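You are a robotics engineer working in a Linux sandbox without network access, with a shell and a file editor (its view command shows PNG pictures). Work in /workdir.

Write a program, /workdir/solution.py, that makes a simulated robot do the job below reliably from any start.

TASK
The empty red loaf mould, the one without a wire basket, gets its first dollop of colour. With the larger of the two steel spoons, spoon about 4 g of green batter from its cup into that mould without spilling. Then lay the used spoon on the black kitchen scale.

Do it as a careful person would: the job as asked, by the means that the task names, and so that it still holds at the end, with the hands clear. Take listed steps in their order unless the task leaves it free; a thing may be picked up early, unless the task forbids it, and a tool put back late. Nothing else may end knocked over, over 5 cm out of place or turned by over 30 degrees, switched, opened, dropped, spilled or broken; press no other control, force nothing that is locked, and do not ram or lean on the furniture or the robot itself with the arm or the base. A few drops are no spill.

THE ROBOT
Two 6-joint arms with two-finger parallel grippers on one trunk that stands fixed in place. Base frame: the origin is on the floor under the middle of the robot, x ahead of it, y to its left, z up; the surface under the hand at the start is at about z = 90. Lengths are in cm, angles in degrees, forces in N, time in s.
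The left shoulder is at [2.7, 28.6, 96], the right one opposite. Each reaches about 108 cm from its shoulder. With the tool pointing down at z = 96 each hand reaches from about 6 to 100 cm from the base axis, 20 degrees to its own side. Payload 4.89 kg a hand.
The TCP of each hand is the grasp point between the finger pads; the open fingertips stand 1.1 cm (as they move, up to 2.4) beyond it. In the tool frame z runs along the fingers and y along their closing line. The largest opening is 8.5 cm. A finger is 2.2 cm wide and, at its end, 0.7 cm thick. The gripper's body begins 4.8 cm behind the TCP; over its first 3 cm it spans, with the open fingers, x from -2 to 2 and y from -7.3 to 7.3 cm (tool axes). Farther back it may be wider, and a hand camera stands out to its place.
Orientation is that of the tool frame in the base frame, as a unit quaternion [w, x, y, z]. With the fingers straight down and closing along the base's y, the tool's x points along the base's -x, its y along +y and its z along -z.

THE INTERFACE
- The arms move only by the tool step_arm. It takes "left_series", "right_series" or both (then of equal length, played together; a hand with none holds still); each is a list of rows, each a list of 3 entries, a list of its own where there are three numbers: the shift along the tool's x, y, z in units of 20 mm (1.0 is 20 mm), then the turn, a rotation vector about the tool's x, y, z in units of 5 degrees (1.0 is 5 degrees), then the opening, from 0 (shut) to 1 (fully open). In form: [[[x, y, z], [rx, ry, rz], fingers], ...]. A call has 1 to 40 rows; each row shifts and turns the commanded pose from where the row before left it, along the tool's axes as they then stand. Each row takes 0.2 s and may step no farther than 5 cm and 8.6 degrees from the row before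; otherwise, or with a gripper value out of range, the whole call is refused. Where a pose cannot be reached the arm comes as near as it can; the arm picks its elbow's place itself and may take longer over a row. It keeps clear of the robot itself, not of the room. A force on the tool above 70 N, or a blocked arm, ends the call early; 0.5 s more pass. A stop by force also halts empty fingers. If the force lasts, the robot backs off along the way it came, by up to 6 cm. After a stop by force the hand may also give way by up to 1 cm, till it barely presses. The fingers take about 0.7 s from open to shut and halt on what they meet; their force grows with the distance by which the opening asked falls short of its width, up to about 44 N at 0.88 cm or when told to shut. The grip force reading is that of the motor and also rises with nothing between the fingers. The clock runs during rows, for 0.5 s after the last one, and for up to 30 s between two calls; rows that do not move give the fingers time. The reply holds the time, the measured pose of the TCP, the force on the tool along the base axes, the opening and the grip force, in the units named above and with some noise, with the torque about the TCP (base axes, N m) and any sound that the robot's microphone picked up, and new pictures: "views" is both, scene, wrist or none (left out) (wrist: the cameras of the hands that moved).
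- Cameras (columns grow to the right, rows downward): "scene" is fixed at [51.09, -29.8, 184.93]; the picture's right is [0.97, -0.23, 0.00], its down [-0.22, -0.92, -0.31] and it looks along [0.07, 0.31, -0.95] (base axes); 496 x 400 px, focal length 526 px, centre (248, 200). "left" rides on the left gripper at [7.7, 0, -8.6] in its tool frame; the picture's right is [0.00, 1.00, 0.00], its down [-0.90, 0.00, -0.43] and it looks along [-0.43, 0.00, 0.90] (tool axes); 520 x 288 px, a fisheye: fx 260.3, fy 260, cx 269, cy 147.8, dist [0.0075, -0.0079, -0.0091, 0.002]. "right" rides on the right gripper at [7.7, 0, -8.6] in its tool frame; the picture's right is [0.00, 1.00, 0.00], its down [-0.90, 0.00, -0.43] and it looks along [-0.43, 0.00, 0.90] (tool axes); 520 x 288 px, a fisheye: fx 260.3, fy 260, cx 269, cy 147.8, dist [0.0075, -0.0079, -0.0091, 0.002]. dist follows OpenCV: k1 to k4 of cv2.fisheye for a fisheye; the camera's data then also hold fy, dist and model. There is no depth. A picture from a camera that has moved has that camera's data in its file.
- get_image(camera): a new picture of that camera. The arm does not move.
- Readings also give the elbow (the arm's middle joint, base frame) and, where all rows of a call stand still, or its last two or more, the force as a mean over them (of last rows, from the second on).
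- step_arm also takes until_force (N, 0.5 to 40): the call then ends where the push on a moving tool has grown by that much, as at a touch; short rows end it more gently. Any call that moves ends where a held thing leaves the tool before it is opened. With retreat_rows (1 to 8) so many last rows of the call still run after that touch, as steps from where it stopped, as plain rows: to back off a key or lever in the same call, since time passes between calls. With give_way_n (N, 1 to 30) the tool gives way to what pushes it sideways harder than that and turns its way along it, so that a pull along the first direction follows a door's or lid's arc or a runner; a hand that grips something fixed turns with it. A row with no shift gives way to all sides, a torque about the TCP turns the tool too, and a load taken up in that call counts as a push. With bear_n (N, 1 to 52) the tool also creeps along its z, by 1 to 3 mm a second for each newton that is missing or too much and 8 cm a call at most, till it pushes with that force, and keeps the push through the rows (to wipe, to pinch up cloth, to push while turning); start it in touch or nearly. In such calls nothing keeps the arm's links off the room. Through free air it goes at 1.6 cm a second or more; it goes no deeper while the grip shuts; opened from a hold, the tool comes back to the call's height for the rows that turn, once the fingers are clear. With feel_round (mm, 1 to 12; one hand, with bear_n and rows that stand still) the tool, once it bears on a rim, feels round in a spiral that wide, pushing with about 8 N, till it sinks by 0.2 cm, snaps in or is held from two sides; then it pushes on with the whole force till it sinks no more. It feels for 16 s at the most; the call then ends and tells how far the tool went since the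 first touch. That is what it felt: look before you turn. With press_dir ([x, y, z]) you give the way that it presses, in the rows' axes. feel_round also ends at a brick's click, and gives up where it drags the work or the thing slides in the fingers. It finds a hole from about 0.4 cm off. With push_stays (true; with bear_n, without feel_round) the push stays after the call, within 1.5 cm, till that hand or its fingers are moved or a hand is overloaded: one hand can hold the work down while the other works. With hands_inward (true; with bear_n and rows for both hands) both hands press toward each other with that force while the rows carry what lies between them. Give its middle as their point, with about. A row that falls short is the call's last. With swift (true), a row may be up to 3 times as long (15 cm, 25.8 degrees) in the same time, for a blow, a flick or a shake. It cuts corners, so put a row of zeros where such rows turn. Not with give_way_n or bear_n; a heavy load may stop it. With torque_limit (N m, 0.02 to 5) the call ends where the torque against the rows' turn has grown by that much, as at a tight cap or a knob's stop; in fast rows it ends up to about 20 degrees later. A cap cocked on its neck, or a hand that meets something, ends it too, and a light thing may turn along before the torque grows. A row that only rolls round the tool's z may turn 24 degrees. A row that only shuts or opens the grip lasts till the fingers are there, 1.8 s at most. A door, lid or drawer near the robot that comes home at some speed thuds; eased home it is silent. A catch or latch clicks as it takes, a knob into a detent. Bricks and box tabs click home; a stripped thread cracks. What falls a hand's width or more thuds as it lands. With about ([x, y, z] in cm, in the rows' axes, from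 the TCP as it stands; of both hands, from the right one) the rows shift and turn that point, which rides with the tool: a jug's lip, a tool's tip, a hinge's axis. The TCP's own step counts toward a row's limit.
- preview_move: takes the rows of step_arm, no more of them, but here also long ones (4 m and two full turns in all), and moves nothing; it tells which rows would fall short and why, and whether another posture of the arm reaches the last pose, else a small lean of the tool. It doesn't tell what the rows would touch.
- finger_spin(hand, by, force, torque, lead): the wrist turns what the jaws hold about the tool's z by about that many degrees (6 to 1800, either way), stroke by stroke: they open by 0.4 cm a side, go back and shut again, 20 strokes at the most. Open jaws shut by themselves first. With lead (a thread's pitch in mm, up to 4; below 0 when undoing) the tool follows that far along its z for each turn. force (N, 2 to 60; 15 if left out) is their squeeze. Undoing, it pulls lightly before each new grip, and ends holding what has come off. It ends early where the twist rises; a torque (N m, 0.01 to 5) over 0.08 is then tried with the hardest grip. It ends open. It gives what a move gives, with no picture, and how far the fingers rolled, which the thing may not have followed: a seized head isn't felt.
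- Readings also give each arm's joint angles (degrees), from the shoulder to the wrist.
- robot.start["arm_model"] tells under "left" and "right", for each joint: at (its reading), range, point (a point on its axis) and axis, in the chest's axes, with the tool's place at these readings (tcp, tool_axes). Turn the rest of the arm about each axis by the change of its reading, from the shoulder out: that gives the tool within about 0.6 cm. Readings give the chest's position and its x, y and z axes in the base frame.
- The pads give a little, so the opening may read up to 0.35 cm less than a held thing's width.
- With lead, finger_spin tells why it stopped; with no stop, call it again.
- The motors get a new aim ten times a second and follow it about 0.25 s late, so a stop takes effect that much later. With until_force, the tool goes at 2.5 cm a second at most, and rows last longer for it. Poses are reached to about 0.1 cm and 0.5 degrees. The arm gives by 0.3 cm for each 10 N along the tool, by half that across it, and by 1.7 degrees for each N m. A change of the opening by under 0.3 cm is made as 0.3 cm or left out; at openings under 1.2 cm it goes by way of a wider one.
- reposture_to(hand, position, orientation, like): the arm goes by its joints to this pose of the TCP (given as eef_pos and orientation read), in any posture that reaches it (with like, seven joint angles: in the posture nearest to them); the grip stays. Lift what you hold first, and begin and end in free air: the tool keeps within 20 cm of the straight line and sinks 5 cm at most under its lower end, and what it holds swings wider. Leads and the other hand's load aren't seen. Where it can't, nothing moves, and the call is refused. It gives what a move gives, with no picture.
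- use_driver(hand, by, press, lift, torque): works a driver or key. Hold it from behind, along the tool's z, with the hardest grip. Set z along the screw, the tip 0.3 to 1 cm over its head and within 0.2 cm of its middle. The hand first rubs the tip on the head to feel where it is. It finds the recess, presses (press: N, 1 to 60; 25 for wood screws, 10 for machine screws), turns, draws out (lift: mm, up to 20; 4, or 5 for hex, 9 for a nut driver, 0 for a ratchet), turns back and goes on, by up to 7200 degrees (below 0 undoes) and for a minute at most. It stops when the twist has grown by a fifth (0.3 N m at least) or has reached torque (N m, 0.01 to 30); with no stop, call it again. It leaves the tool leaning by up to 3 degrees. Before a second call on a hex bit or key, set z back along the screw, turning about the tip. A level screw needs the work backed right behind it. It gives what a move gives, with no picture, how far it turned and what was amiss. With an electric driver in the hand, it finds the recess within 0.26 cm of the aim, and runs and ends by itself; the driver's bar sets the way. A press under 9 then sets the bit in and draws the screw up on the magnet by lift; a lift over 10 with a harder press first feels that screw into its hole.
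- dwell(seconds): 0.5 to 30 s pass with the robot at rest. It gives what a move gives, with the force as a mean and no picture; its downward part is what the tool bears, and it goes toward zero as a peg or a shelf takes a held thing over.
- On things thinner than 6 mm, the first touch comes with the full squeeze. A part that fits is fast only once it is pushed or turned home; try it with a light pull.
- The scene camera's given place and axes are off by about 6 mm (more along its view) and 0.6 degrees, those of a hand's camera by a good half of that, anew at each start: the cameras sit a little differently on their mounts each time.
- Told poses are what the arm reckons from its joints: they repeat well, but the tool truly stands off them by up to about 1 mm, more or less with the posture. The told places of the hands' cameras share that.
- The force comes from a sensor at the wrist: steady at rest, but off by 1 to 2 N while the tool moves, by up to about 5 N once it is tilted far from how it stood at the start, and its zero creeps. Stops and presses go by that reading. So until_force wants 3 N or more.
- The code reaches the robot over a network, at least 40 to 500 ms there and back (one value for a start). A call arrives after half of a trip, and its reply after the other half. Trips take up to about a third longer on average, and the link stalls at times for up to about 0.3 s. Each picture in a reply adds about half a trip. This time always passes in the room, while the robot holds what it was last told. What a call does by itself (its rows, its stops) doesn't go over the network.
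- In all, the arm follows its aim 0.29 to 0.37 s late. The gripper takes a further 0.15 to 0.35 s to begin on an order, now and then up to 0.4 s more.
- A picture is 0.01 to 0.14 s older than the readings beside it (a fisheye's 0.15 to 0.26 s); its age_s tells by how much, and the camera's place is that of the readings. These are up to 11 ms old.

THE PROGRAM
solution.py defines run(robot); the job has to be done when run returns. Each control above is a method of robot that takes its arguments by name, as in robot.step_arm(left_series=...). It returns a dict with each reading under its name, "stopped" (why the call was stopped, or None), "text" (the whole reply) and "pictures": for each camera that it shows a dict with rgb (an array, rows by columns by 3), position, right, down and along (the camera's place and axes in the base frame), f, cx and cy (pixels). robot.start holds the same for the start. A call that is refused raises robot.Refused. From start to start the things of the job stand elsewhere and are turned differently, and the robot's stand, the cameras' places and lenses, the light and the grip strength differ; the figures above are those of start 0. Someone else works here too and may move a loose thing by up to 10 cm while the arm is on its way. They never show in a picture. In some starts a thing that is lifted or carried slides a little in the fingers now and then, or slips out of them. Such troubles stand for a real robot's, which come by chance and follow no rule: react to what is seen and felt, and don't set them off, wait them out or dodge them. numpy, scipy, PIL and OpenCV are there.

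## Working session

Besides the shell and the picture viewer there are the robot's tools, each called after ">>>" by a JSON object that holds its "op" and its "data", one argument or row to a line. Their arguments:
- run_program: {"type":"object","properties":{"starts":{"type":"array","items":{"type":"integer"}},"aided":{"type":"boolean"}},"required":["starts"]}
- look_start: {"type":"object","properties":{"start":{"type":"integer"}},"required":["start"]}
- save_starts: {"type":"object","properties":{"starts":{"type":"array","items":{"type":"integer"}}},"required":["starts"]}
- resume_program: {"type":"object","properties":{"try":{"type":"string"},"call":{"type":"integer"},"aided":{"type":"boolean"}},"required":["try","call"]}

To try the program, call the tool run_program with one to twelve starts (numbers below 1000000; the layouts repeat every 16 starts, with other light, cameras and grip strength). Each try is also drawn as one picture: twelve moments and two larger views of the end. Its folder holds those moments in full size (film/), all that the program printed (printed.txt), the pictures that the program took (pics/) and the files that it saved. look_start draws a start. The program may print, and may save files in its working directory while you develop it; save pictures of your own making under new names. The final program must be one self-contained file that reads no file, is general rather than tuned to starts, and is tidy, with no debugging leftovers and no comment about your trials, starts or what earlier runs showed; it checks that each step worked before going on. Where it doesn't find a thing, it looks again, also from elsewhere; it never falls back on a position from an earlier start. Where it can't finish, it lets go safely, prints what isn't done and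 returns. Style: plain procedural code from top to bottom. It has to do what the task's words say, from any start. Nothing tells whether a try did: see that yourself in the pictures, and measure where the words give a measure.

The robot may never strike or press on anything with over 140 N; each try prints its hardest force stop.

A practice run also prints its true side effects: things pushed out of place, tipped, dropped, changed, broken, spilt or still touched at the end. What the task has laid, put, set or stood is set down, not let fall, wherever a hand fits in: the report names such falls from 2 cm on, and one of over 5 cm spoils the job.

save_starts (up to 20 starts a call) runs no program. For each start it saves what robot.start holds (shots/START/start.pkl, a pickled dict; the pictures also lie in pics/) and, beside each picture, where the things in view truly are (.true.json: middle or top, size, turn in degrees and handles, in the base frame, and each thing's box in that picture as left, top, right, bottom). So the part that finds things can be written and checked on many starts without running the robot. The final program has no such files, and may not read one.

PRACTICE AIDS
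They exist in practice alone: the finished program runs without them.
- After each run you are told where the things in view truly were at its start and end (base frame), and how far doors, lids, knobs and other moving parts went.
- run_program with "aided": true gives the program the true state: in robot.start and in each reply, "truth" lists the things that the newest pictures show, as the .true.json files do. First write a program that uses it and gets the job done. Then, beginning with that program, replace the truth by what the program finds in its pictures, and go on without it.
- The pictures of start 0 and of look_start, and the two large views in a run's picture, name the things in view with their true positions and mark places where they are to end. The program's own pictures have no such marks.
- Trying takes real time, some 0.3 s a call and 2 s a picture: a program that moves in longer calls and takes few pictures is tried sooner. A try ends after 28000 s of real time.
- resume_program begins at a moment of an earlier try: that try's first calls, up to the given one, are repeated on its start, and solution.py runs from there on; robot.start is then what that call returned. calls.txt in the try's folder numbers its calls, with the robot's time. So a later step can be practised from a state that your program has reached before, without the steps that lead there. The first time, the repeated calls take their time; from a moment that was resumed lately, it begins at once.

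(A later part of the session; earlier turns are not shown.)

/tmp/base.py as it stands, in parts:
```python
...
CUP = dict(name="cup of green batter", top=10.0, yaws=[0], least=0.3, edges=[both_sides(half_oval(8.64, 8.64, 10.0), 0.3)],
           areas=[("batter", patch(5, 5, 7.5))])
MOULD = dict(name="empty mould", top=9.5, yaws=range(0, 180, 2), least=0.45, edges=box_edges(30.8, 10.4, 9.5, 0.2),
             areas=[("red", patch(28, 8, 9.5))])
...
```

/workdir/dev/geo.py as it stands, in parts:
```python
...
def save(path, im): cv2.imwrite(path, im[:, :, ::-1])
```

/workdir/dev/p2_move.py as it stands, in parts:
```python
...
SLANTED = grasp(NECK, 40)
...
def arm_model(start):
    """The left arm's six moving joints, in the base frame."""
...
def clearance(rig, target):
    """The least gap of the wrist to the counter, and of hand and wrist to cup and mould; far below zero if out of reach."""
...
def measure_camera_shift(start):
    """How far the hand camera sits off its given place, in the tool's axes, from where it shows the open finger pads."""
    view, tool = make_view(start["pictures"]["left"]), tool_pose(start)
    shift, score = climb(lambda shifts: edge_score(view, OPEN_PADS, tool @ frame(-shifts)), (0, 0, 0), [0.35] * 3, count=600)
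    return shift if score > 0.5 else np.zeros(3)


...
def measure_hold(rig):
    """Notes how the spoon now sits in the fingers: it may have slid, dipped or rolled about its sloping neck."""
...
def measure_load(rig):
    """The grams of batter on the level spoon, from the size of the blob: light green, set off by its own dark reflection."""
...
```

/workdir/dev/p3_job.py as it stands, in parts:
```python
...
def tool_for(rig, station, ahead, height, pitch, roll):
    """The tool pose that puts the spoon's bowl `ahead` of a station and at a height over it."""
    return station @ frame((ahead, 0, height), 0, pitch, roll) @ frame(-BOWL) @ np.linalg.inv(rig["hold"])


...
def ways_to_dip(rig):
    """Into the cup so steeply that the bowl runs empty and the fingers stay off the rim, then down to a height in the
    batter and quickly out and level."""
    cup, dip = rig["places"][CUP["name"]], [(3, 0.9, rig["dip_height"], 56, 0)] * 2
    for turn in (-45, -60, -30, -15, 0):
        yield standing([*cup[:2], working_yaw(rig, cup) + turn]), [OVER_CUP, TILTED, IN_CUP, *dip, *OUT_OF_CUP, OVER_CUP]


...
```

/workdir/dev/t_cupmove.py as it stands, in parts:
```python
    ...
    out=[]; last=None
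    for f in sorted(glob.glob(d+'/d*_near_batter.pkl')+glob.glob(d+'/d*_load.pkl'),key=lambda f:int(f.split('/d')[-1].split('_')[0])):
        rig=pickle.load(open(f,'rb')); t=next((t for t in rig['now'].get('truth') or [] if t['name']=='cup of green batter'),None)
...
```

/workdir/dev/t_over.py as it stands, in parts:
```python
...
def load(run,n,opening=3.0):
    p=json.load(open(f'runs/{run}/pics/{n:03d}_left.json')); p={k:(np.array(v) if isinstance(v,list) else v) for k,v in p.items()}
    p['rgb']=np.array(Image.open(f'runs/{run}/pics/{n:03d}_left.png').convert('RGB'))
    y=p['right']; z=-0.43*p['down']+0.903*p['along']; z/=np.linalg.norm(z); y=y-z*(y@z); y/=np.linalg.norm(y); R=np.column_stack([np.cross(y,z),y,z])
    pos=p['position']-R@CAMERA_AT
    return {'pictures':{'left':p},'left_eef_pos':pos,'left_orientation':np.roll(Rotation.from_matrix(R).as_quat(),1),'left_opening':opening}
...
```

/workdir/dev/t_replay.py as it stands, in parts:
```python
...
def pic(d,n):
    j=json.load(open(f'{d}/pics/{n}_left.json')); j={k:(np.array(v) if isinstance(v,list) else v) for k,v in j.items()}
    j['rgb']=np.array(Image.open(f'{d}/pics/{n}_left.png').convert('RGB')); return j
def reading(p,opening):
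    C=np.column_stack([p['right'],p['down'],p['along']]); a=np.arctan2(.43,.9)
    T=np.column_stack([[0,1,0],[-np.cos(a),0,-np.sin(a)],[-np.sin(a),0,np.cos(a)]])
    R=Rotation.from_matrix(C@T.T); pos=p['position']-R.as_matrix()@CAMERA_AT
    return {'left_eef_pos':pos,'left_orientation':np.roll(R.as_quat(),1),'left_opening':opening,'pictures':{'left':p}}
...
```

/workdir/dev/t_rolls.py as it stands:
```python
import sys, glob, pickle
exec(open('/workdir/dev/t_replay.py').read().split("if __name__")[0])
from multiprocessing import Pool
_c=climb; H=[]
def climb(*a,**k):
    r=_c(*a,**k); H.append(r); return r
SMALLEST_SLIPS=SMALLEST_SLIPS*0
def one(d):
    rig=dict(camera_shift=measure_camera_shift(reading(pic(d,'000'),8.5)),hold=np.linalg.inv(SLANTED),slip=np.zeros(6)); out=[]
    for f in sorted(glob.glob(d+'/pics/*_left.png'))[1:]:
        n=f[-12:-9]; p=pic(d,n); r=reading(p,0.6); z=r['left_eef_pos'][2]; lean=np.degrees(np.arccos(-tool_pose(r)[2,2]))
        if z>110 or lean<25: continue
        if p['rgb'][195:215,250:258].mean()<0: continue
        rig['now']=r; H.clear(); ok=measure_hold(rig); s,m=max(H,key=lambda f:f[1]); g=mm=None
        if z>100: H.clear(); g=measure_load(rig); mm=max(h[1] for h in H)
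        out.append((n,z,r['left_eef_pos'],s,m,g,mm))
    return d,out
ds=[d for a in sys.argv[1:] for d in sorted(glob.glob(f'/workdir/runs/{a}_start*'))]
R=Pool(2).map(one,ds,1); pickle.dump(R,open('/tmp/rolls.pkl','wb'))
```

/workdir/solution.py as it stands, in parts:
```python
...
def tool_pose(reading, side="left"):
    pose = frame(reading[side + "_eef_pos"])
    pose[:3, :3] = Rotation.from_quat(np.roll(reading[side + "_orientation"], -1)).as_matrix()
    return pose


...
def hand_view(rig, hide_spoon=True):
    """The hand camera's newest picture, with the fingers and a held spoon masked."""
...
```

View /workdir/v/a.png

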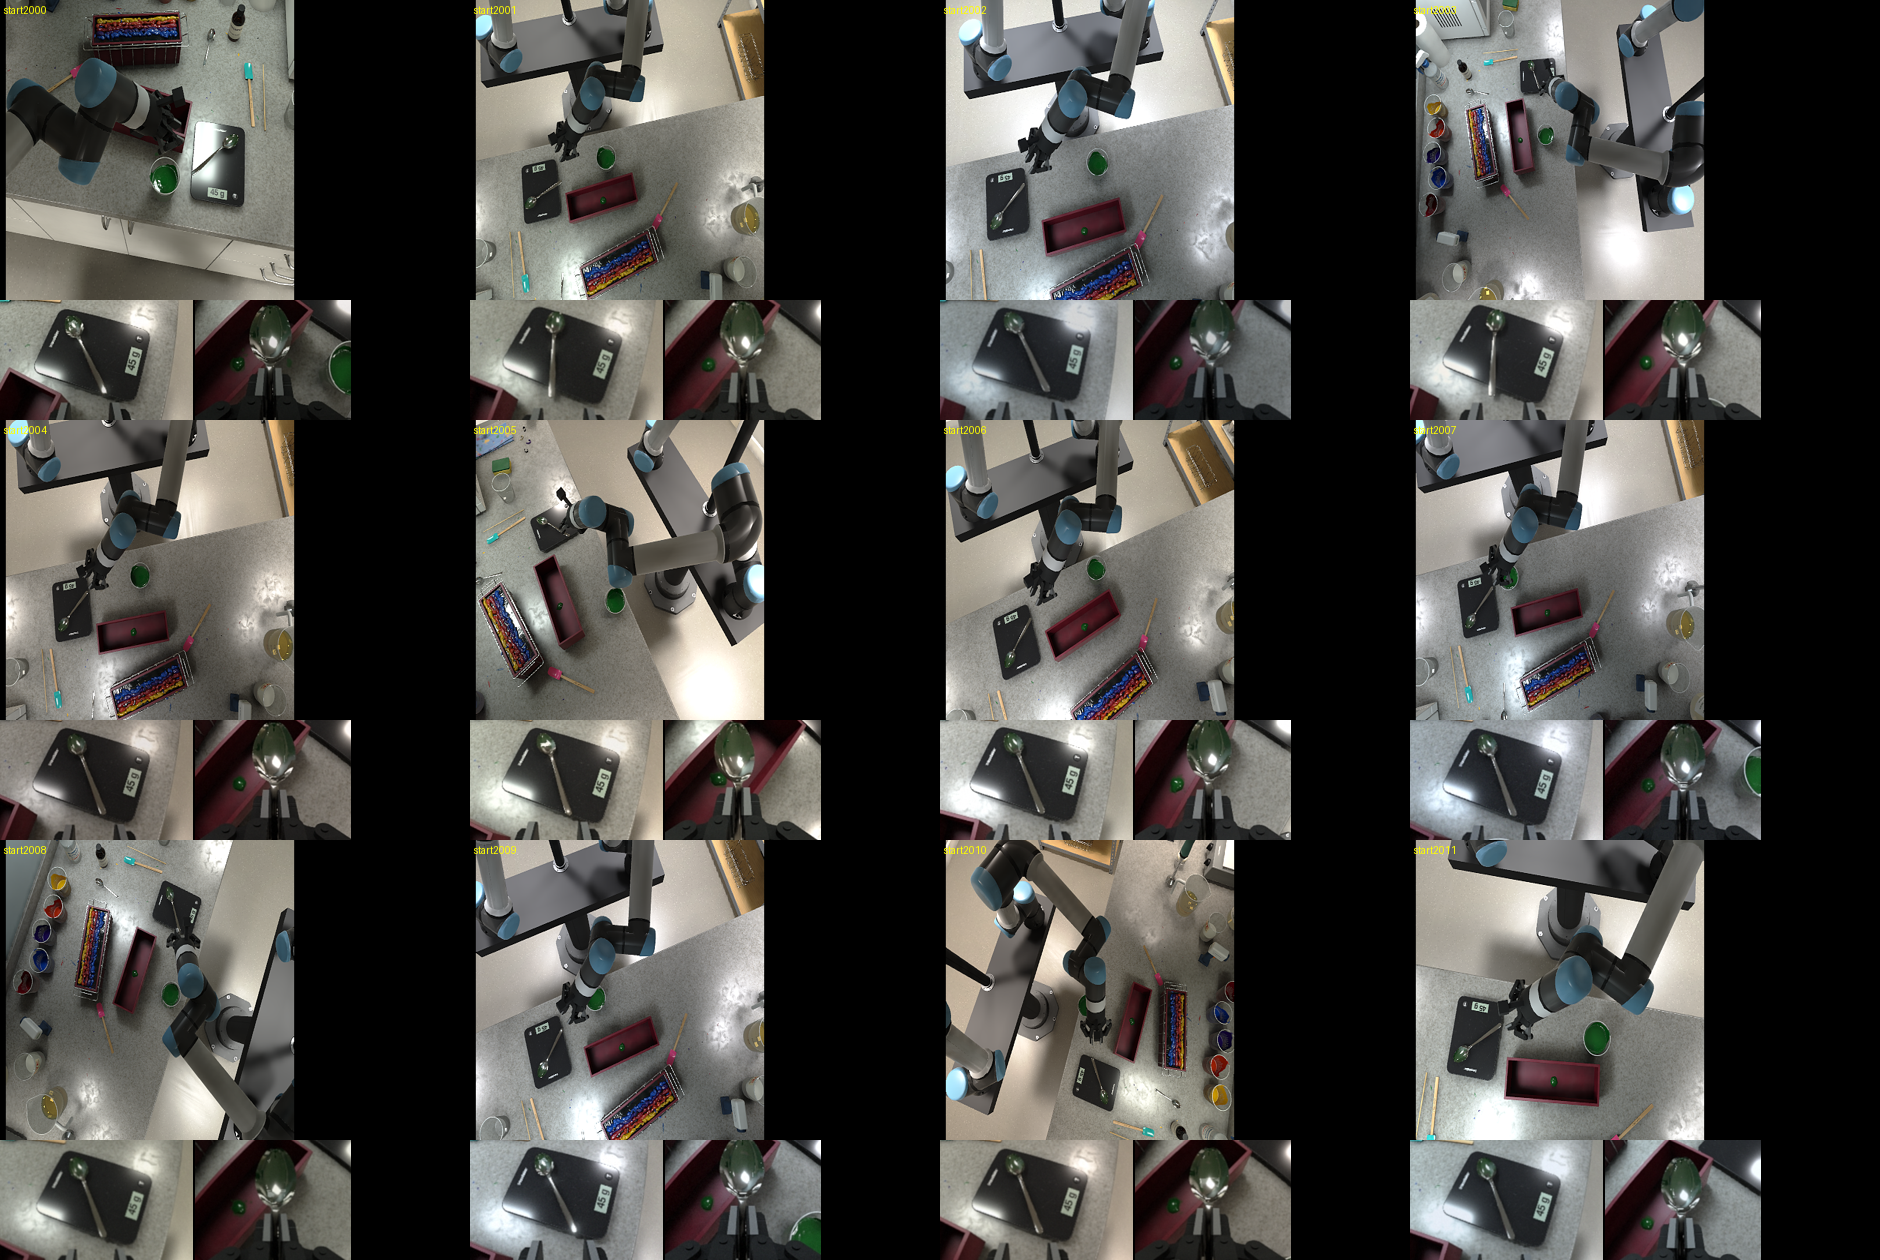

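>>> {"op": "run_program", "data": {
  "starts": [2012,2013,2014,2015,2016,2017,2018,2019,2028,2029,2030,2031]
}}

```text
start 2012: the program ran to its end; ended at 144 s after 46 calls; force stops 0; side effects: none; picture: runs/048_start2012/film.png
truly, at the start (base frame, cm): spoon middle [72.2, 35.8, 90.9], turned 55.0 degrees; cup of green batter middle [61.0, 12.2, 95.0], turned -17.0 degrees; empty loaf mould middle [82.0, 1.7, 94.7], turned 91.0 degrees; kitchen scale pan top [76.8, -27.0, 91.8], turned -90.0 degrees; kitchen scale tare button middle [66.4, -32.5, 91.9], slid to -0.0 (shut 0.0, open 0.2); kitchen scale middle [75.0, -27.0, 90.9], turned -90.0 degrees
truly, at the end (base frame, cm): spoon middle [76.0, -26.0, 92.7], turned -50.0 degrees; cup of green batter middle [61.0, 12.2, 95.0], turned -17.0 degrees; empty loaf mould middle [82.0, 1.7, 94.7], turned 91.0 degrees; kitchen scale pan top [76.8, -27.0, 91.8], turned -90.0 degrees; kitchen scale middle [75.0, -27.0, 90.9], turned -90.0 degrees; kitchen scale tare button middle [66.4, -32.5, 91.9], slid to -0.0 (shut 0.0, open 0.2); wire basket middle [106.4, 5.2, 95.7], turned -79.0 degrees; rainbow soap loaf middle [106.5, 4.9, 95.2]; loaf mould middle [106.5, 5.0, 95.3], turned -79.0 degrees
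truly, parts that move: kitchen scale tare button slides from 0 (shut) to 2 (open) mm: -0 at the start, -0 to -0 on the way, -0 at the end
The spoon holds about 4.4 g of batter.
The batter is in the mould and the spoon lies on the scale.

start 2013: the program ran to its end; ended at 196 s after 70 calls; force stops 0; side effects: none; picture: runs/048_start2013/film.png
truly, at the start (base frame, cm): spoon middle [72.0, 46.1, 90.9], turned -38.0 degrees; cup of green batter middle [66.1, 12.1, 95.0], turned -167.0 degrees; empty loaf mould middle [90.0, 10.0, 94.7], turned -90.0 degrees; kitchen scale pan top [81.8, -22.0, 91.8], turned -90.0 degrees; kitchen scale tare button middle [71.4, -27.5, 91.9], slid to -0.0 (shut 0.0, open 0.2); kitchen scale middle [80.0, -22.0, 90.9], turned -90.0 degrees
truly, at the end (base frame, cm): spoon middle [81.1, -20.8, 92.7], turned -50.0 degrees; cup of green batter middle [66.1, 12.1, 95.0], turned -167.0 degrees; empty loaf mould middle [90.0, 10.0, 94.7], turned -90.0 degrees; kitchen scale pan top [81.8, -22.0, 91.8], turned -90.0 degrees; kitchen scale middle [80.0, -22.0, 90.9], turned -90.0 degrees; kitchen scale tare button middle [71.4, -27.5, 91.9], slid to -0.0 (shut 0.0, open 0.2); wire basket middle [111.4, 10.2, 95.7], turned -79.0 degrees; rainbow soap loaf middle [111.5, 10.0, 95.2]
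truly, parts that move: kitchen scale tare button slides from 0 (shut) to 2 (open) mm: -0 at the start, -0 to -0 on the way, -0 at the end; top left drawer unit drawer slides from 0 (shut) to 475 (open) mm: 0 at the start, 0 to 0 on the way, 0 at the end
Setback: the spoon has slipped out of the fingers
Setback: the spoon has slipped out of the fingers
The spoon holds about 4.1 g of batter.
The batter is in the mould and the spoon lies on the scale.

start 2014: the program ran to its end; ended at 147 s after 44 calls; force stops 0; side effects: none; picture: runs/048_start2014/film.png
truly, at the start (base frame, cm): spoon middle [62.6, 52.8, 90.9], turned 127.0 degrees; cup of green batter middle [61.7, -7.0, 95.0], turned -110.0 degrees; empty loaf mould middle [88.5, 1.7, 94.7], turned -92.0 degrees; kitchen scale pan top [76.8, -27.0, 91.8], turned -90.0 degrees; kitchen scale tare button middle [66.4, -32.5, 91.9], slid to -0.0 (shut 0.0, open 0.2); kitchen scale middle [75.0, -27.0, 90.9], turned -90.0 degrees; pink spatula spoon middle [91.2, 30.8, 90.4], turned -47.0 degrees
truly, at the end (base frame, cm): spoon middle [76.3, -25.7, 92.7], turned -50.0 degrees; cup of green batter middle [61.7, -7.0, 95.0], turned -110.0 degrees; empty loaf mould middle [88.5, 1.7, 94.7], turned -92.0 degrees; kitchen scale pan top [76.8, -27.0, 91.8], turned -90.0 degrees; kitchen scale middle [75.0, -27.0, 90.9], turned -90.0 degrees; kitchen scale tare button middle [66.4, -32.5, 91.9], slid to -0.0 (shut 0.0, open 0.2); wire basket middle [106.4, 5.2, 95.7], turned -79.0 degrees; rainbow soap loaf middle [106.5, 4.9, 95.2]; loaf mould middle [106.5, 5.0, 95.3], turned -79.0 degrees; teal spatula spoon middle [98.0, -37.5, 90.4], turned 6.0 degrees
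truly, parts that move: kitchen scale tare button slides from 0 (shut) to 2 (open) mm: -0 at the start, -0 to -0 on the way, -0 at the end; top left drawer unit drawer slides from 0 (shut) to 475 (open) mm: 0 at the start, 0 to 0 on the way, 0 at the end; second left drawer unit drawer slides from 0 (shut) to 475 (open) mm: 0 at the start, 0 to 0 on the way, 0 at the end; dial turns from 0 (shut) to 355 (open) degrees: 0 at the start, 0 to 0 on the way, 0 at the end
The spoon holds about 3.9 g of batter.
The batter is in the mould and the spoon lies on the scale.

start 2015: the program ran to its end; ended at 228 s after 93 calls; force stops 0; side effects: none; picture: runs/048_start2015/film.png
truly, at the start (base frame, cm): spoon middle [65.5, 34.7, 90.9], turned 40.0 degrees; cup of green batter middle [65.3, -4.5, 95.0], turned 3.0 degrees; empty loaf mould middle [84.8, -2.6, 94.7], turned 103.0 degrees; kitchen scale pan top [76.8, -32.0, 91.8], turned -90.0 degrees; kitchen scale tare button middle [66.4, -37.5, 91.9], slid to -0.0 (shut 0.0, open 0.2)
truly, at the end (base frame, cm): spoon middle [75.0, -27.9, 92.5], turned -61.0 degrees; cup of green batter middle [65.3, -4.5, 95.0], turned 3.0 degrees; empty loaf mould middle [84.8, -2.6, 94.7], turned 103.0 degrees; kitchen scale pan top [76.8, -32.0, 91.8], turned -90.0 degrees; kitchen scale middle [75.0, -32.0, 90.9], turned -90.0 degrees; kitchen scale tare button middle [66.4, -37.5, 91.9], slid to -0.0 (shut 0.0, open 0.2); wire basket middle [106.4, 0.2, 95.7], turned -79.0 degrees; rainbow soap loaf middle [106.5, -0.1, 95.2]; loaf mould middle [106.5, 0.0, 95.3], turned -79.0 degrees; teal spatula spoon middle [98.0, -42.5, 90.4], turned 6.0 degrees
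truly, parts that move: kitchen scale tare button slides from 0 (shut) to 2 (open) mm: -0 at the start, -0 to -0 on the way, -0 at the end; top left drawer unit drawer slides from 0 (shut) to 475 (open) mm: 0 at the start, 0 to 0 on the way, 0 at the end; emulsifying disc turns from 0 (shut) to 360 (open) degrees: 0 at the start, 0 to 0 on the way, 0 at the end
Setback: the spoon is no longer where it was seen
Setback: the spoon has slipped out of the fingers
Setback: the spoon has turned on its side in the fingers
Setback: the spoon has slipped out of the fingers
The spoon holds about 4.1 g of batter.
The batter is in the mould and the spoon lies on the scale.

start 2016: the program ran to its end; ended at 163 s after 56 calls; force stops 0; side effects: spilled 4 ml or g; something was spilt; picture: runs/048_start2016/film.png
truly, at the start (base frame, cm): spoon middle [58.9, 10.6, 90.9], turned 74.0 degrees; cup of green batter middle [60.5, -10.1, 95.0], turned 85.0 degrees; empty loaf mould middle [78.4, -0.5, 94.7], turned -98.0 degrees; kitchen scale pan top [71.8, -27.0, 91.8], turned -90.0 degrees; kitchen scale tare button middle [61.4, -32.5, 91.9], slid to -0.0 (shut 0.0, open 0.2); kitchen scale middle [70.0, -27.0, 90.9], turned -90.0 degrees
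truly, at the end (base frame, cm): spoon middle [71.1, -25.7, 92.7], turned -61.0 degrees; cup of green batter middle [60.1, -13.3, 95.0], turned 84.0 degrees; empty loaf mould middle [78.4, -0.5, 94.7], turned -98.0 degrees; kitchen scale pan top [71.8, -27.0, 91.8], turned -90.0 degrees; kitchen scale middle [70.0, -27.0, 90.9], turned -90.0 degrees; kitchen scale tare button middle [61.4, -32.5, 91.9], slid to -0.0 (shut 0.0, open 0.2); wire basket middle [101.4, 5.2, 95.7], turned -79.0 degrees; rainbow soap loaf middle [101.5, 4.9, 95.2]; loaf mould middle [101.5, 5.0, 95.3], turned -79.0 degrees; teal spatula spoon middle [93.0, -37.5, 90.4], turned 6.0 degrees
truly, parts that move: kitchen scale tare button slides from 0 (shut) to 2 (open) mm: -0 at the start, -0 to -0 on the way, -0 at the end; trigger of the thermometer slides from 0 (shut) to 5 (open) mm: -0 at the start, -0 to -0 on the way, -0 at the end
Setback: the spoon is no longer where it was seen
Giving up: the arm has no room to work with the spoon
Not done: spooning the batter into the mould.

start 2017: the program ran to its end; ended at 180 s after 68 calls; force stops 0; side effects: none; picture: runs/048_start2017/film.png
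truly, at the start (base frame, cm): spoon middle [78.7, 62.1, 90.9], turned -85.0 degrees; cup of green batter middle [70.3, 10.9, 95.0], turned -167.0 degrees; empty loaf mould middle [83.8, 6.6, 94.7], turned 93.0 degrees; kitchen scale pan top [76.8, -22.0, 91.8], turned -90.0 degrees; kitchen scale tare button middle [66.4, -27.5, 91.9], slid to -0.0 (shut 0.0, open 0.2); kitchen scale middle [75.0, -22.0, 90.9], turned -90.0 degrees
truly, at the end (base frame, cm): spoon middle [76.1, -20.4, 92.7], turned -61.0 degrees; cup of green batter middle [70.3, 10.9, 95.0], turned -166.0 degrees; empty loaf mould middle [83.8, 6.6, 94.7], turned 93.0 degrees; kitchen scale pan top [76.8, -22.0, 91.8], turned -90.0 degrees; kitchen scale middle [75.0, -22.0, 90.9], turned -90.0 degrees; kitchen scale tare button middle [66.4, -27.5, 91.9], slid to -0.0 (shut 0.0, open 0.2); wire basket middle [106.4, 10.2, 95.7], turned -79.0 degrees; rainbow soap loaf middle [106.5, 10.0, 95.2]; loaf mould middle [106.5, 10.0, 95.3], turned -79.0 degrees; teal spatula spoon middle [98.0, -32.5, 90.4], turned 6.0 degrees
truly, parts that move: kitchen scale tare button slides from 0 (shut) to 2 (open) mm: -0 at the start, -0 to -0 on the way, -0 at the end; top left drawer unit drawer slides from 0 (shut) to 475 (open) mm: 0 at the start, 0 to 0 on the way, 0 at the end; dial turns from 0 (shut) to 355 (open) degrees: 0 at the start, 0 to 0 on the way, 0 at the end; second left drawer unit drawer slides from 0 (shut) to 475 (open) mm: 0 at the start, 0 to 0 on the way, 0 at the end; hot plate stir dial turns from 0 (shut) to 180 (open) degrees: 0 at the start, 0 to 0 on the way, 0 at the end
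Setback: the spoon is no longer where it was seen
Setback: the spoon has slipped out of the fingers
The spoon holds about 4.3 g of batter.
The batter is in the mould and the spoon lies on the scale.

start 2018: the program ran to its end; ended at 177 s after 56 calls; force stops 0; side effects: none; picture: runs/048_start2018/film.png
truly, at the start (base frame, cm): spoon middle [61.0, 44.5, 90.9], turned 16.0 degrees; cup of green batter middle [65.8, 7.6, 95.0], turned -41.0 degrees; empty loaf mould middle [84.1, -1.3, 94.7], turned 93.0 degrees; kitchen scale pan top [71.8, -32.0, 91.8], turned -90.0 degrees; kitchen scale tare button middle [61.4, -37.5, 91.9], slid to -0.0 (shut 0.0, open 0.2); kitchen scale middle [70.0, -32.0, 90.9], turned -90.0 degrees
truly, at the end (base frame, cm): spoon middle [70.9, -29.1, 92.7], turned -58.0 degrees; cup of green batter middle [65.8, 7.6, 95.0], turned -41.0 degrees; empty loaf mould middle [84.1, -1.3, 94.7], turned 93.0 degrees; kitchen scale pan top [71.8, -32.0, 91.8], turned -90.0 degrees; kitchen scale middle [70.0, -32.0, 90.9], turned -90.0 degrees; kitchen scale tare button middle [61.4, -37.5, 91.9], slid to -0.0 (shut 0.0, open 0.2); wire basket middle [101.4, 0.2, 95.7], turned -79.0 degrees; rainbow soap loaf middle [101.5, -0.1, 95.2]; loaf mould middle [101.5, 0.0, 95.3], turned -79.0 degrees; teal spatula spoon middle [93.0, -42.5, 90.4], turned 6.0 degrees
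truly, parts that move: kitchen scale tare button slides from 0 (shut) to 2 (open) mm: -0 at the start, -0 to -0 on the way, -0 at the end; top left drawer unit drawer slides from 0 (shut) to 475 (open) mm: 0 at the start, 0 to 0 on the way, 0 at the end; emulsifying disc turns from 0 (shut) to 360 (open) degrees: 0 at the start, 0 to 0 on the way, 0 at the end; dial turns from 0 (shut) to 355 (open) degrees: 0 at the start, 0 to 0 on the way, 0 at the end; second left drawer unit drawer slides from 0 (shut) to 475 (open) mm: 0 at the start, 0 to 0 on the way, 0 at the end
Setback: the spoon is no longer where it was seen
The spoon holds about 3.8 g of batter.
Setback: the spoon has turned on its side in the fingers
The batter is in the mould and the spoon lies on the scale.

start 2019: the program ran to its end; ended at 96 s after 31 calls; force stops 0; side effects: none; picture: runs/048_start2019/film.png
truly, at the start (base frame, cm): spoon middle [79.5, 56.4, 90.9], turned -36.0 degrees; cup of green batter middle [72.0, 10.0, 95.0], turned 122.0 degrees; empty loaf mould middle [86.5, 8.5, 94.7], turned -83.0 degrees; kitchen scale pan top [76.8, -22.0, 91.8], turned -90.0 degrees; kitchen scale tare button middle [66.4, -27.5, 91.9], slid to -0.0 (shut 0.0, open 0.2); kitchen scale middle [75.0, -22.0, 90.9], turned -90.0 degrees
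truly, at the end (base frame, cm): spoon middle [75.9, -20.8, 92.7], turned -50.0 degrees; cup of green batter middle [72.0, 10.0, 95.0], turned 122.0 degrees; empty loaf mould middle [86.5, 8.5, 94.7], turned -83.0 degrees; kitchen scale pan top [76.8, -22.0, 91.8], turned -90.0 degrees; kitchen scale middle [75.0, -22.0, 90.9], turned -90.0 degrees; kitchen scale tare button middle [66.4, -27.5, 91.9], slid to -0.0 (shut 0.0, open 0.2); lid middle [65.0, -90.5, 110.6], turned -110.0 degrees; wire basket middle [106.4, 10.2, 95.7], turned -79.0 degrees; rainbow soap loaf middle [106.5, 9.9, 95.2]; loaf mould middle [106.5, 10.0, 95.3], turned -79.0 degrees
truly, parts that move: kitchen scale tare button slides from 0 (shut) to 2 (open) mm: -0 at the start, -0 to -0 on the way, -0 at the end; top left drawer unit drawer slides from 0 (shut) to 475 (open) mm: 0 at the start, 0 to 0 on the way, 0 at the end; dial turns from 0 (shut) to 355 (open) degrees: 0 at the start, 0 to 0 on the way, 0 at the end; second left drawer unit drawer slides from 0 (shut) to 475 (open) mm: 0 at the start, 0 to 0 on the way, 0 at the end
The spoon holds about 3.8 g of batter.
The batter is in the mould and the spoon lies on the scale.

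start 2028: the program ran to its end; ended at 276 s after 88 calls; force stops 0; side effects: none; picture: runs/048_start2028/film.png
truly, at the start (base frame, cm): spoon middle [72.2, 35.8, 90.9], turned 55.0 degrees; cup of green batter middle [61.0, 12.2, 95.0], turned -17.0 degrees; empty loaf mould middle [82.0, 1.7, 94.7], turned 91.0 degrees; kitchen scale pan top [76.8, -27.0, 91.8], turned -90.0 degrees; kitchen scale tare button middle [66.4, -32.5, 91.9], slid to -0.0 (shut 0.0, open 0.2); kitchen scale middle [75.0, -27.0, 90.9], turned -90.0 degrees
truly, at the end (base frame, cm): spoon middle [76.1, -25.8, 92.7], turned -59.0 degrees; cup of green batter middle [61.0, 12.2, 95.0], turned -17.0 degrees; empty loaf mould middle [82.0, 1.7, 94.7], turned 91.0 degrees; kitchen scale pan top [76.8, -27.0, 91.8], turned -90.0 degrees; kitchen scale middle [75.0, -27.0, 90.9], turned -90.0 degrees; kitchen scale tare button middle [66.4, -32.5, 91.9], slid to -0.0 (shut 0.0, open 0.2); wire basket middle [106.4, 5.2, 95.7], turned -79.0 degrees; rainbow soap loaf middle [106.5, 5.0, 95.2]; loaf mould middle [106.5, 5.0, 95.3], turned -79.0 degrees
truly, parts that move: kitchen scale tare button slides from 0 (shut) to 2 (open) mm: -0 at the start, -0 to -0 on the way, -0 at the end
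Setback: the spoon has slipped out of the fingers
Setback: the spoon has slipped out of the fingers
The spoon holds about 4.2 g of batter.
The batter is in the mould and the spoon lies on the scale.

start 2029: the program ran to its end; ended at 162 s after 50 calls; force stops 0; side effects: none; picture: runs/048_start2029/film.png
truly, at the start (base frame, cm): spoon middle [72.0, 46.1, 90.9], turned -38.0 degrees; cup of green batter middle [66.1, 12.1, 95.0], turned -167.0 degrees; empty loaf mould middle [90.0, 10.0, 94.7], turned -90.0 degrees; kitchen scale pan top [81.8, -22.0, 91.8], turned -90.0 degrees; kitchen scale tare button middle [71.4, -27.5, 91.9], slid to -0.0 (shut 0.0, open 0.2); kitchen scale middle [80.0, -22.0, 90.9], turned -90.0 degrees
truly, at the end (base frame, cm): spoon middle [81.1, -21.0, 92.7], turned -50.0 degrees; cup of green batter middle [65.6, 9.5, 95.0], turned -170.0 degrees; empty loaf mould middle [90.0, 10.0, 94.7], turned -90.0 degrees; kitchen scale pan top [81.8, -22.0, 91.8], turned -90.0 degrees; kitchen scale middle [80.0, -22.0, 90.9], turned -90.0 degrees; kitchen scale tare button middle [71.4, -27.5, 91.9], slid to -0.0 (shut 0.0, open 0.2)
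truly, parts that move: kitchen scale tare button slides from 0 (shut) to 2 (open) mm: -0 at the start, -0 to -0 on the way, -0 at the end; top left drawer unit drawer slides from 0 (shut) to 475 (open) mm: 0 at the start, 0 to 0 on the way, 0 at the end
The spoon holds about 4.2 g of batter.
The batter is in the mould and the spoon lies on the scale.

start 2030: the program ran to its end; ended at 870 s after 319 calls; force stops 0; side effects: spilled 6 ml or g; something was spilt; picture: runs/048_start2030/film.png
truly, at the start (base frame, cm): spoon middle [62.6, 52.8, 90.9], turned 127.0 degrees; cup of green batter middle [61.7, -7.0, 95.0], turned -110.0 degrees; empty loaf mould middle [88.5, 1.7, 94.7], turned -92.0 degrees; kitchen scale pan top [76.8, -27.0, 91.8], turned -90.0 degrees; kitchen scale tare button middle [66.4, -32.5, 91.9], slid to -0.0 (shut 0.0, open 0.2); kitchen scale middle [75.0, -27.0, 90.9], turned -90.0 degrees; pink spatula spoon middle [91.2, 30.8, 90.4], turned -47.0 degrees
truly, at the end (base frame, cm): spoon middle [75.9, -25.9, 92.7], turned -50.0 degrees; cup of green batter middle [61.7, -7.0, 95.0], turned -110.0 degrees; empty loaf mould middle [88.5, 1.7, 94.7], turned -92.0 degrees; kitchen scale pan top [76.8, -27.0, 91.8], turned -90.0 degrees; kitchen scale middle [75.0, -27.0, 90.9], turned -90.0 degrees; kitchen scale tare button middle [66.4, -32.5, 91.9], slid to -0.0 (shut 0.0, open 0.2); wire basket middle [106.4, 5.2, 95.7], turned -79.0 degrees; rainbow soap loaf middle [106.5, 5.0, 95.2]; loaf mould middle [106.5, 5.0, 95.3], turned -79.0 degrees; teal spatula spoon middle [98.0, -37.5, 90.4], turned 6.0 degrees
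truly, parts that move: kitchen scale tare button slides from 0 (shut) to 2 (open) mm: -0 at the start, -0 to -0 on the way, -0 at the end; top left drawer unit drawer slides from 0 (shut) to 475 (open) mm: 0 at the start, 0 to 0 on the way, 0 at the end; emulsifying disc turns from 0 (shut) to 360 (open) degrees: 0 at the start, 0 to 0 on the way, 0 at the end; second left drawer unit drawer slides from 0 (shut) to 475 (open) mm: 0 at the start, 0 to 0 on the way, 0 at the end; dial turns from 0 (shut) to 355 (open) degrees: 0 at the start, 0 to 0 on the way, 0 at the end; left bench cupboard door turns from 0 (shut) to 108 (open) degrees: 0 at the start, 0 to 0 on the way, 0 at the end
Setback: the spoon has slipped out of the fingers
Setback: the spoon has slipped out of the fingers
Setback: the spoon has slipped out of the fingers
Setback: the spoon has rolled in the fingers
Setback: the spoon has slipped out of the fingers
Setback: the spoon has rolled in the fingers
Setback: the spoon has slipped out of the fingers
Setback: the spoon has slipped out of the fingers
Setback: the spoon has slipped out of the fingers
Setback: the spoon has slipped out of the fingers
Setback: the spoon has rolled in the fingers
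Giving up: the spoon does not bring up the right amount of batter
Not done: spooning the batter into the mould.

start 2031: the program ran to its end; ended at 334 s after 114 calls; force stops 0; side effects: none; picture: runs/048_start2031/film.png
truly, at the start (base frame, cm): spoon middle [65.5, 34.7, 90.9], turned 40.0 degrees; cup of green batter middle [65.3, -4.5, 95.0], turned 3.0 degrees; empty loaf mould middle [84.8, -2.6, 94.7], turned 103.0 degrees; kitchen scale pan top [76.8, -32.0, 91.8], turned -90.0 degrees; kitchen scale tare button middle [66.4, -37.5, 91.9], slid to -0.0 (shut 0.0, open 0.2); kitchen scale middle [75.0, -32.0, 90.9], turned -90.0 degrees
truly, at the end (base frame, cm): spoon middle [75.5, -30.8, 92.7], turned -50.0 degrees; cup of green batter middle [65.3, -4.5, 95.0], turned 3.0 degrees; empty loaf mould middle [84.8, -2.6, 94.7], turned 103.0 degrees; kitchen scale pan top [76.8, -32.0, 91.8], turned -90.0 degrees; kitchen scale middle [75.0, -32.0, 90.9], turned -90.0 degrees; kitchen scale tare button middle [66.4, -37.5, 91.9], slid to -0.0 (shut 0.0, open 0.2); wire basket middle [106.4, 0.2, 95.7], turned -79.0 degrees; rainbow soap loaf middle [106.5, -0.1, 95.2]; loaf mould middle [106.5, 0.0, 95.3], turned -79.0 degrees; teal spatula spoon middle [98.0, -42.5, 90.4], turned 6.0 degrees
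truly, parts that move: kitchen scale tare button slides from 0 (shut) to 2 (open) mm: -0 at the start, -0 to -0 on the way, -0 at the end; top left drawer unit drawer slides from 0 (shut) to 475 (open) mm: 0 at the start, 0 to 0 on the way, 0 at the end; dial turns from 0 (shut) to 355 (open) degrees: 0 at the start, 0 to 0 on the way, 0 at the end; second left drawer unit drawer slides from 0 (shut) to 475 (open) mm: 0 at the start, 0 to 0 on the way, 0 at the end
Setback: the spoon is no longer where it was seen
Setback: the spoon has slipped out of the fingers
Setback: the spoon has slipped out of the fingers
Setback: the spoon has slipped out of the fingers
The spoon holds about 4.3 g of batter.
The batter is in the mould and the spoon lies on the scale.
```

```bash
cd /workdir && L=$(ls runs/048_start2016/pics | grep left.png | cut -c1-3 | tail -7 | tr '\n' ' '); echo $L; OMP_NUM_THREADS=1 python3 dev/t_replay.py runs/048_start2016 $L; OMP_NUM_THREADS=1 timeout 500 python3 - <<'E'
import sys; sys.argv=['x']
exec(open('/workdir/dev/t_rolls.py').read().split('ds=[')[0])
d,o=one('/workdir/runs/048_start2030')
print(' '.join((f"\nP{n}:{s[5]:.0f}({m:.1f})" if g is None else f"{n}:{s[5]:.0f}/{s[4]:.0f}"+(f"[{g:.1f},{mm:.2f}]" if mm>.3 else "")) for n,z,p,s,m,g,mm in o if m>.3))
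E
```

```text
058 062 063 064 066 068 076
[ 0.74  0.35 -0.48]
058 True [-0.31 -0.04 -0.29 -0.08 -1.06 20.25] load 3.29 [ 63.45  -4.61 106.38]
062 True [-0.31 -0.04 -0.29 -0.08 -1.06 20.25] load 5.20 [ 63.77  -4.54 106.33]
063 True [-0.31 -0.04 -0.29 -0.08 -1.06 20.25] load 5.18 [ 63.77  -4.54 106.33]
064 True [-0.31 -0.04 -0.29 -0.08 -1.06 20.25] load 5.39 [ 70.6    9.76 115.22]
066 True [-0.31 -0.04 -0.29 -0.08 -1.06 20.25] load 4.85 [ 61.82  -7.17 106.3 ]
068 True [-0.31 -0.04 -0.29 -0.08 -1.06 20.25] load 5.12 [ 72.23 -26.13 106.16]
076 False [-0.31 -0.04 -0.29 -0.08 -1.06 20.25] load 0.00 [ 65.22 -11.6  112.41]

P093:6(0.6) 
P126:-8(0.3) 
P131:8(0.6) 132:11/-1 136:12/2[0.3,0.54] 137:11/-1[1.8,0.53] 141:12/1[3.2,0.54] 142:12/-1[3.0,0.51] 145:20/0[3.5,0.51] 148:10/4[6.2,0.63] 150:2/3[1.7,0.60] 151:4/2[1.6,0.60] 154:23/1 
P170:-9(0.4) 
P176:-14(0.4) 
P190:4(0.4) 
P196:7(0.7) 197:14/-1 200:12/0[7.0,0.57] 201:13/-0[7.0,0.59] 205:20/1[3.5,0.53] 206:22/1[3.3,0.49] 209:18/1[7.8,0.47] 210:22/1[7.7,0.46] 214:21/1[3.0,0.54] 215:20/6[3.3,0.54] 218:18/1[0.0,0.41] 219:22/0[2.5,0.47] 222:24/-1[0.2,0.46] 224:25/-1[0.0,0.44] 227:30/-0[8.2,0.48] 229:24/0[7.3,0.46] 231:24/1 
P248:7(0.4) 
P253:-4(0.8) 
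P290:1(0.3) 
P309:-7(0.4) 
P314:15(0.8) 315:12/-2 319:17/0[7.0,0.63] 321:14/0[6.3,0.69] 323:7/0[1.0,0.64] 324:10/-0[1.5,0.69] 326:17/-2 
P343:15(0.3) 
P348:4(0.8) 349:4/1 352:6/1[6.7,0.68] 355:-1/3[6.9,0.62]
```

```bash
cd /workdir && OMP_NUM_THREADS=1 python3 dev/v_fit.py runs/048_start2030 136 141 145 148 new 200 205 209 214 218 222 227 new 319 352 355 && cp v/a.png v/b.png && python3 - <<'E'
from PIL import Image
Image.open('/workdir/v/b.png').resize((1200,864)).save('/workdir/v/b.png')
E
```

```text
(no output)
```

View /workdir/v/b.png

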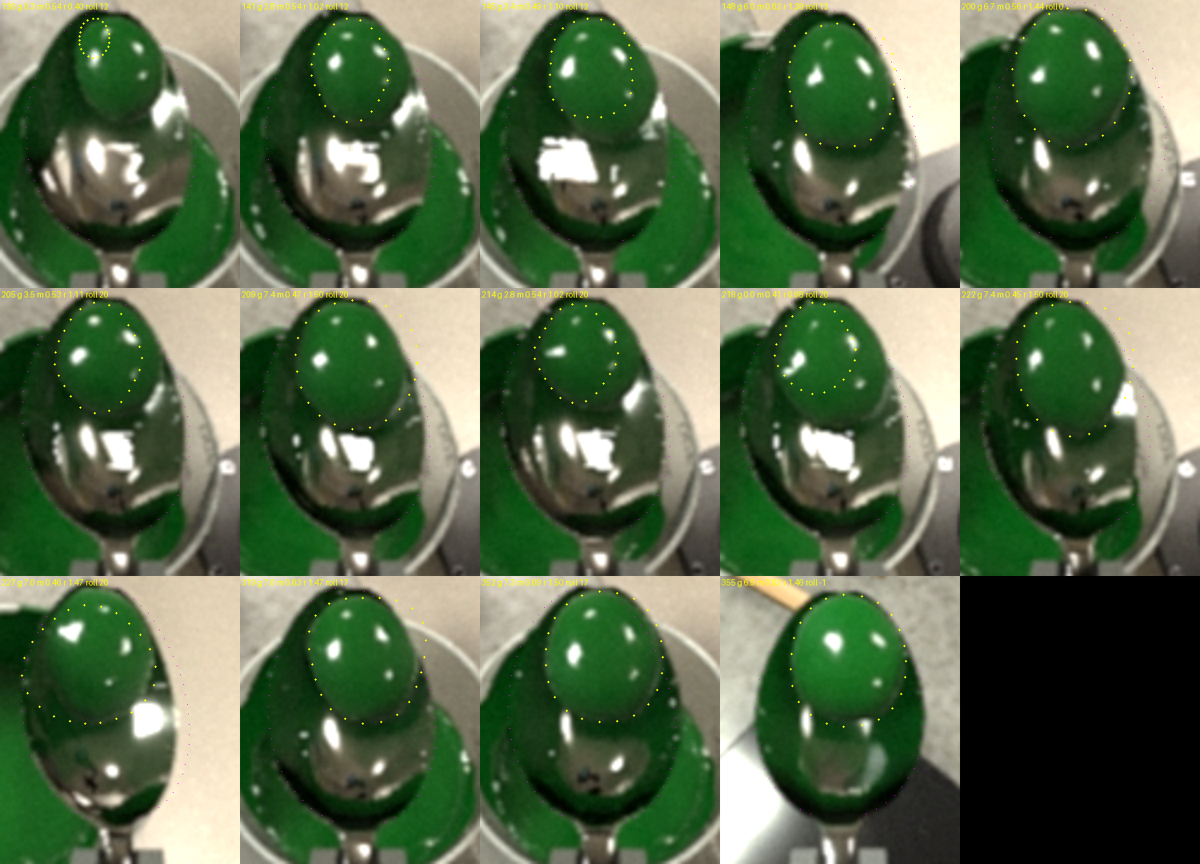

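```bash
cd /workdir && cat > /tmp/b.py <<'E'
import sys; sys.argv=['x']
exec(open('/workdir/dev/t_replay.py').read().split("if __name__")[0])
import pickle,glob
d='/workdir/runs/048_start2016'
st=pickle.load(open('/workdir/shots/0/start.pkl','rb'))
rig=dict(arm=arm_model(st),camera_shift=measure_camera_shift(reading(pic(d,'000'),8.5)),hold=np.linalg.inv(SLANTED),slip=np.zeros(6),dip_height=6.45,
  places={CUP['name']:np.array([60.1,-13.3,0]),MOULD['name']:np.array([78.4,-.5,82.])})
ns=[f[-12:-9] for f in sorted(glob.glob(d+'/pics/*left.png'))]
for n in ns[-11:-2]:
    rig['now']=reading(pic(d,n),.6); z=rig['now']['left_eef_pos']
    if z[2]<110: ok=measure_hold(rig); print(n,z,ok,rig['slip'],'%.1f'%measure_load(rig) if z[2]>100 else '')
for name,hold in (('slipped',rig['hold']),('nominal',np.linalg.inv(SLANTED))):
  rig['hold']=hold
  for cy in (-10.1,-13.3):
    rig['places'][CUP['name']][1]=cy
    for h in (6.45,6.05):
        rig['dip_height']=h
        print(name,cy,h,[ '%.1f@%d'%min((clearance(rig,tool_for(rig,s,*k[1:])),i) for i,k in enumerate(keys)) for s,keys in ways_to_dip(rig)])
E
OMP_NUM_THREADS=1 python3 /tmp/b.py; cut -c1-60 runs/048_start2016/calls.txt | tail -22 | tr '\n' ';'
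```

```text
044 [80.13 24.19 96.18] True [ 0.02 -0.03 -0.32 -0.02 19.79  3.32] 
050 [80.14 24.16 95.69] True [-0.32 -0.02  0.    0.01 -0.95  8.56] 
052 [ 63.4   -4.36 106.44] True [-0.32 -0.02  0.    0.01 -0.95  8.56] 0.0
056 [ 63.45  -4.6  106.28] True [-0.32 -0.02  0.    0.01 -0.95  8.56] 3.9
058 [ 63.45  -4.61 106.38] True [-0.31 -0.04 -0.29 -0.08 -1.06 20.25] 3.3
062 [ 63.77  -4.54 106.33] True [-0.31 -0.04 -0.29 -0.08 -1.06 20.25] 5.2
063 [ 63.77  -4.54 106.33] True [-0.31 -0.04 -0.29 -0.08 -1.06 20.25] 5.2
066 [ 61.82  -7.17 106.3 ] True [-0.31 -0.04 -0.29 -0.08 -1.06 20.25] 4.8
slipped -10.1 6.45 ['-100.0@1', '-100.0@0', '-100.0@1', '-100.0@2', '1.2@6']
slipped -10.1 6.05 ['-100.0@1', '-100.0@0', '-100.0@1', '-100.0@2', '1.2@3']
slipped -13.3 6.45 ['-100.0@1', '-100.0@0', '-100.0@1', '-100.0@1', '-100.0@2']
slipped -13.3 6.05 ['-100.0@1', '-100.0@0', '-100.0@1', '-100.0@1', '-100.0@2']
nominal -10.1 6.45 ['1.2@3', '1.2@3', '1.2@3', '1.2@3', '1.2@3']
nominal -10.1 6.05 ['1.1@3', '1.1@3', '1.1@3', '1.1@3', '1.1@3']
nominal -13.3 6.45 ['1.2@3', '1.2@3', '1.2@3', '1.2@3', '1.2@3']
nominal -13.3 6.05 ['1.1@3', '1.1@3', '1.1@3', '1.1@3', '1.1@3']
35 105.4 s step_arm;36 106.8 s step_arm;37 108.0 s step_arm;38 112.7 s step_arm;39 116.2 s step_arm;40 118.5 s step_arm;41 122.7 s step_arm;42 124.9 s step_arm;43 128.0 s step_arm;44 130.4 s step_arm;45 134.6 s step_arm;46 136.7 s step_arm;47 139.9 s step_arm;48 143.0 s step_arm;49 144.6 s step_arm;50 148.2 s step_arm;51 150.8 s step_arm;52 154.4 s step_arm;53 155.6 s dwell;54 157.7 s step_arm;55 159.7 s step_arm;56 162.5 s step_arm;
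```

```bash
cd /workdir && cat > dev/mk_loads.py <<'E'
"""all pictures of the held spoon at hover height -> /workdir/dev/loads.pkl (crops of the balanced picture, bowl geometry, v6 estimate)"""
import sys, glob, pickle, os
os.environ['SRC']='/workdir/old/v6/solution.py'
exec(open('/workdir/dev/t_replay.py').read().split("if __name__")[0])
from multiprocessing import Pool
_c=climb; H=[]
def climb(*a,**k):
    r=_c(*a,**k); H.append(r); return r
def entry(name,rig):
    H.clear(); g=measure_load(rig); o,m=max(H,key=lambda f:f[1]); v=hand_view(rig,False); box=np.s_[20:190,200:340]
    view={k:v[k] for k in ('position','axes','f','fy','dist')}; view.update(cx=v['cx']-200,cy=v['cy']-20,rgb=v['rgb'][box].copy(),kinds={'green':v['kinds']['green'][box].copy()})
    o=o.copy(); o[:2]-=[200,20]
    return dict(name=name,view=view,spoon=tool_pose(rig['now'])@rig['hold'],slip=rig['slip'].copy(),g=g,m=m,o=o)
def one(d):
    out=[]; tag=d.split('/')[-1].replace('_start','/'); pk=sorted(glob.glob(d+'/d*_load.pkl'))
    if pk:
        for f in pk:
            rig=pickle.load(open(f,'rb'))
            if rig.get('hold') is not None and 'left' in (rig['now'].get('pictures') or {}) and 'slip' in rig and 'camera_shift' in rig:
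                try: out.append(entry(tag+':'+f.split('/')[-1][1:-9],rig))
                except Exception as e: pass
        return out
    if int(tag[:3])<41: return []
    rig=dict(camera_shift=measure_camera_shift(reading(pic(d,'000'),8.5)),hold=np.linalg.inv(SLANTED),slip=np.zeros(6))
    for f in sorted(glob.glob(d+'/pics/*_left.png'))[1:]:
        n=f[-12:-9]; r=reading(pic(d,n),0.6); z=r['left_eef_pos'][2]; lean=np.degrees(np.arccos(-tool_pose(r)[2,2]))
        if z<100 or z>111.5: rig.update(hold=np.linalg.inv(SLANTED),slip=np.zeros(6)); continue
        rig['now']=r
        if lean>25 and measure_hold(rig): out.append(entry(tag+':'+n,rig))
    return out
ds=[d for d in sorted(glob.glob('/workdir/runs/*_start*')) if int(d.split('/')[-1][:3])>=24]
R=sum(Pool(2).map(one,ds,1),[]); pickle.dump(R,open('/workdir/dev/loads.pkl','wb')); print(len(R))
E
OMP_NUM_THREADS=1 timeout 1500 python3 dev/mk_loads.py
```

```text
700
```

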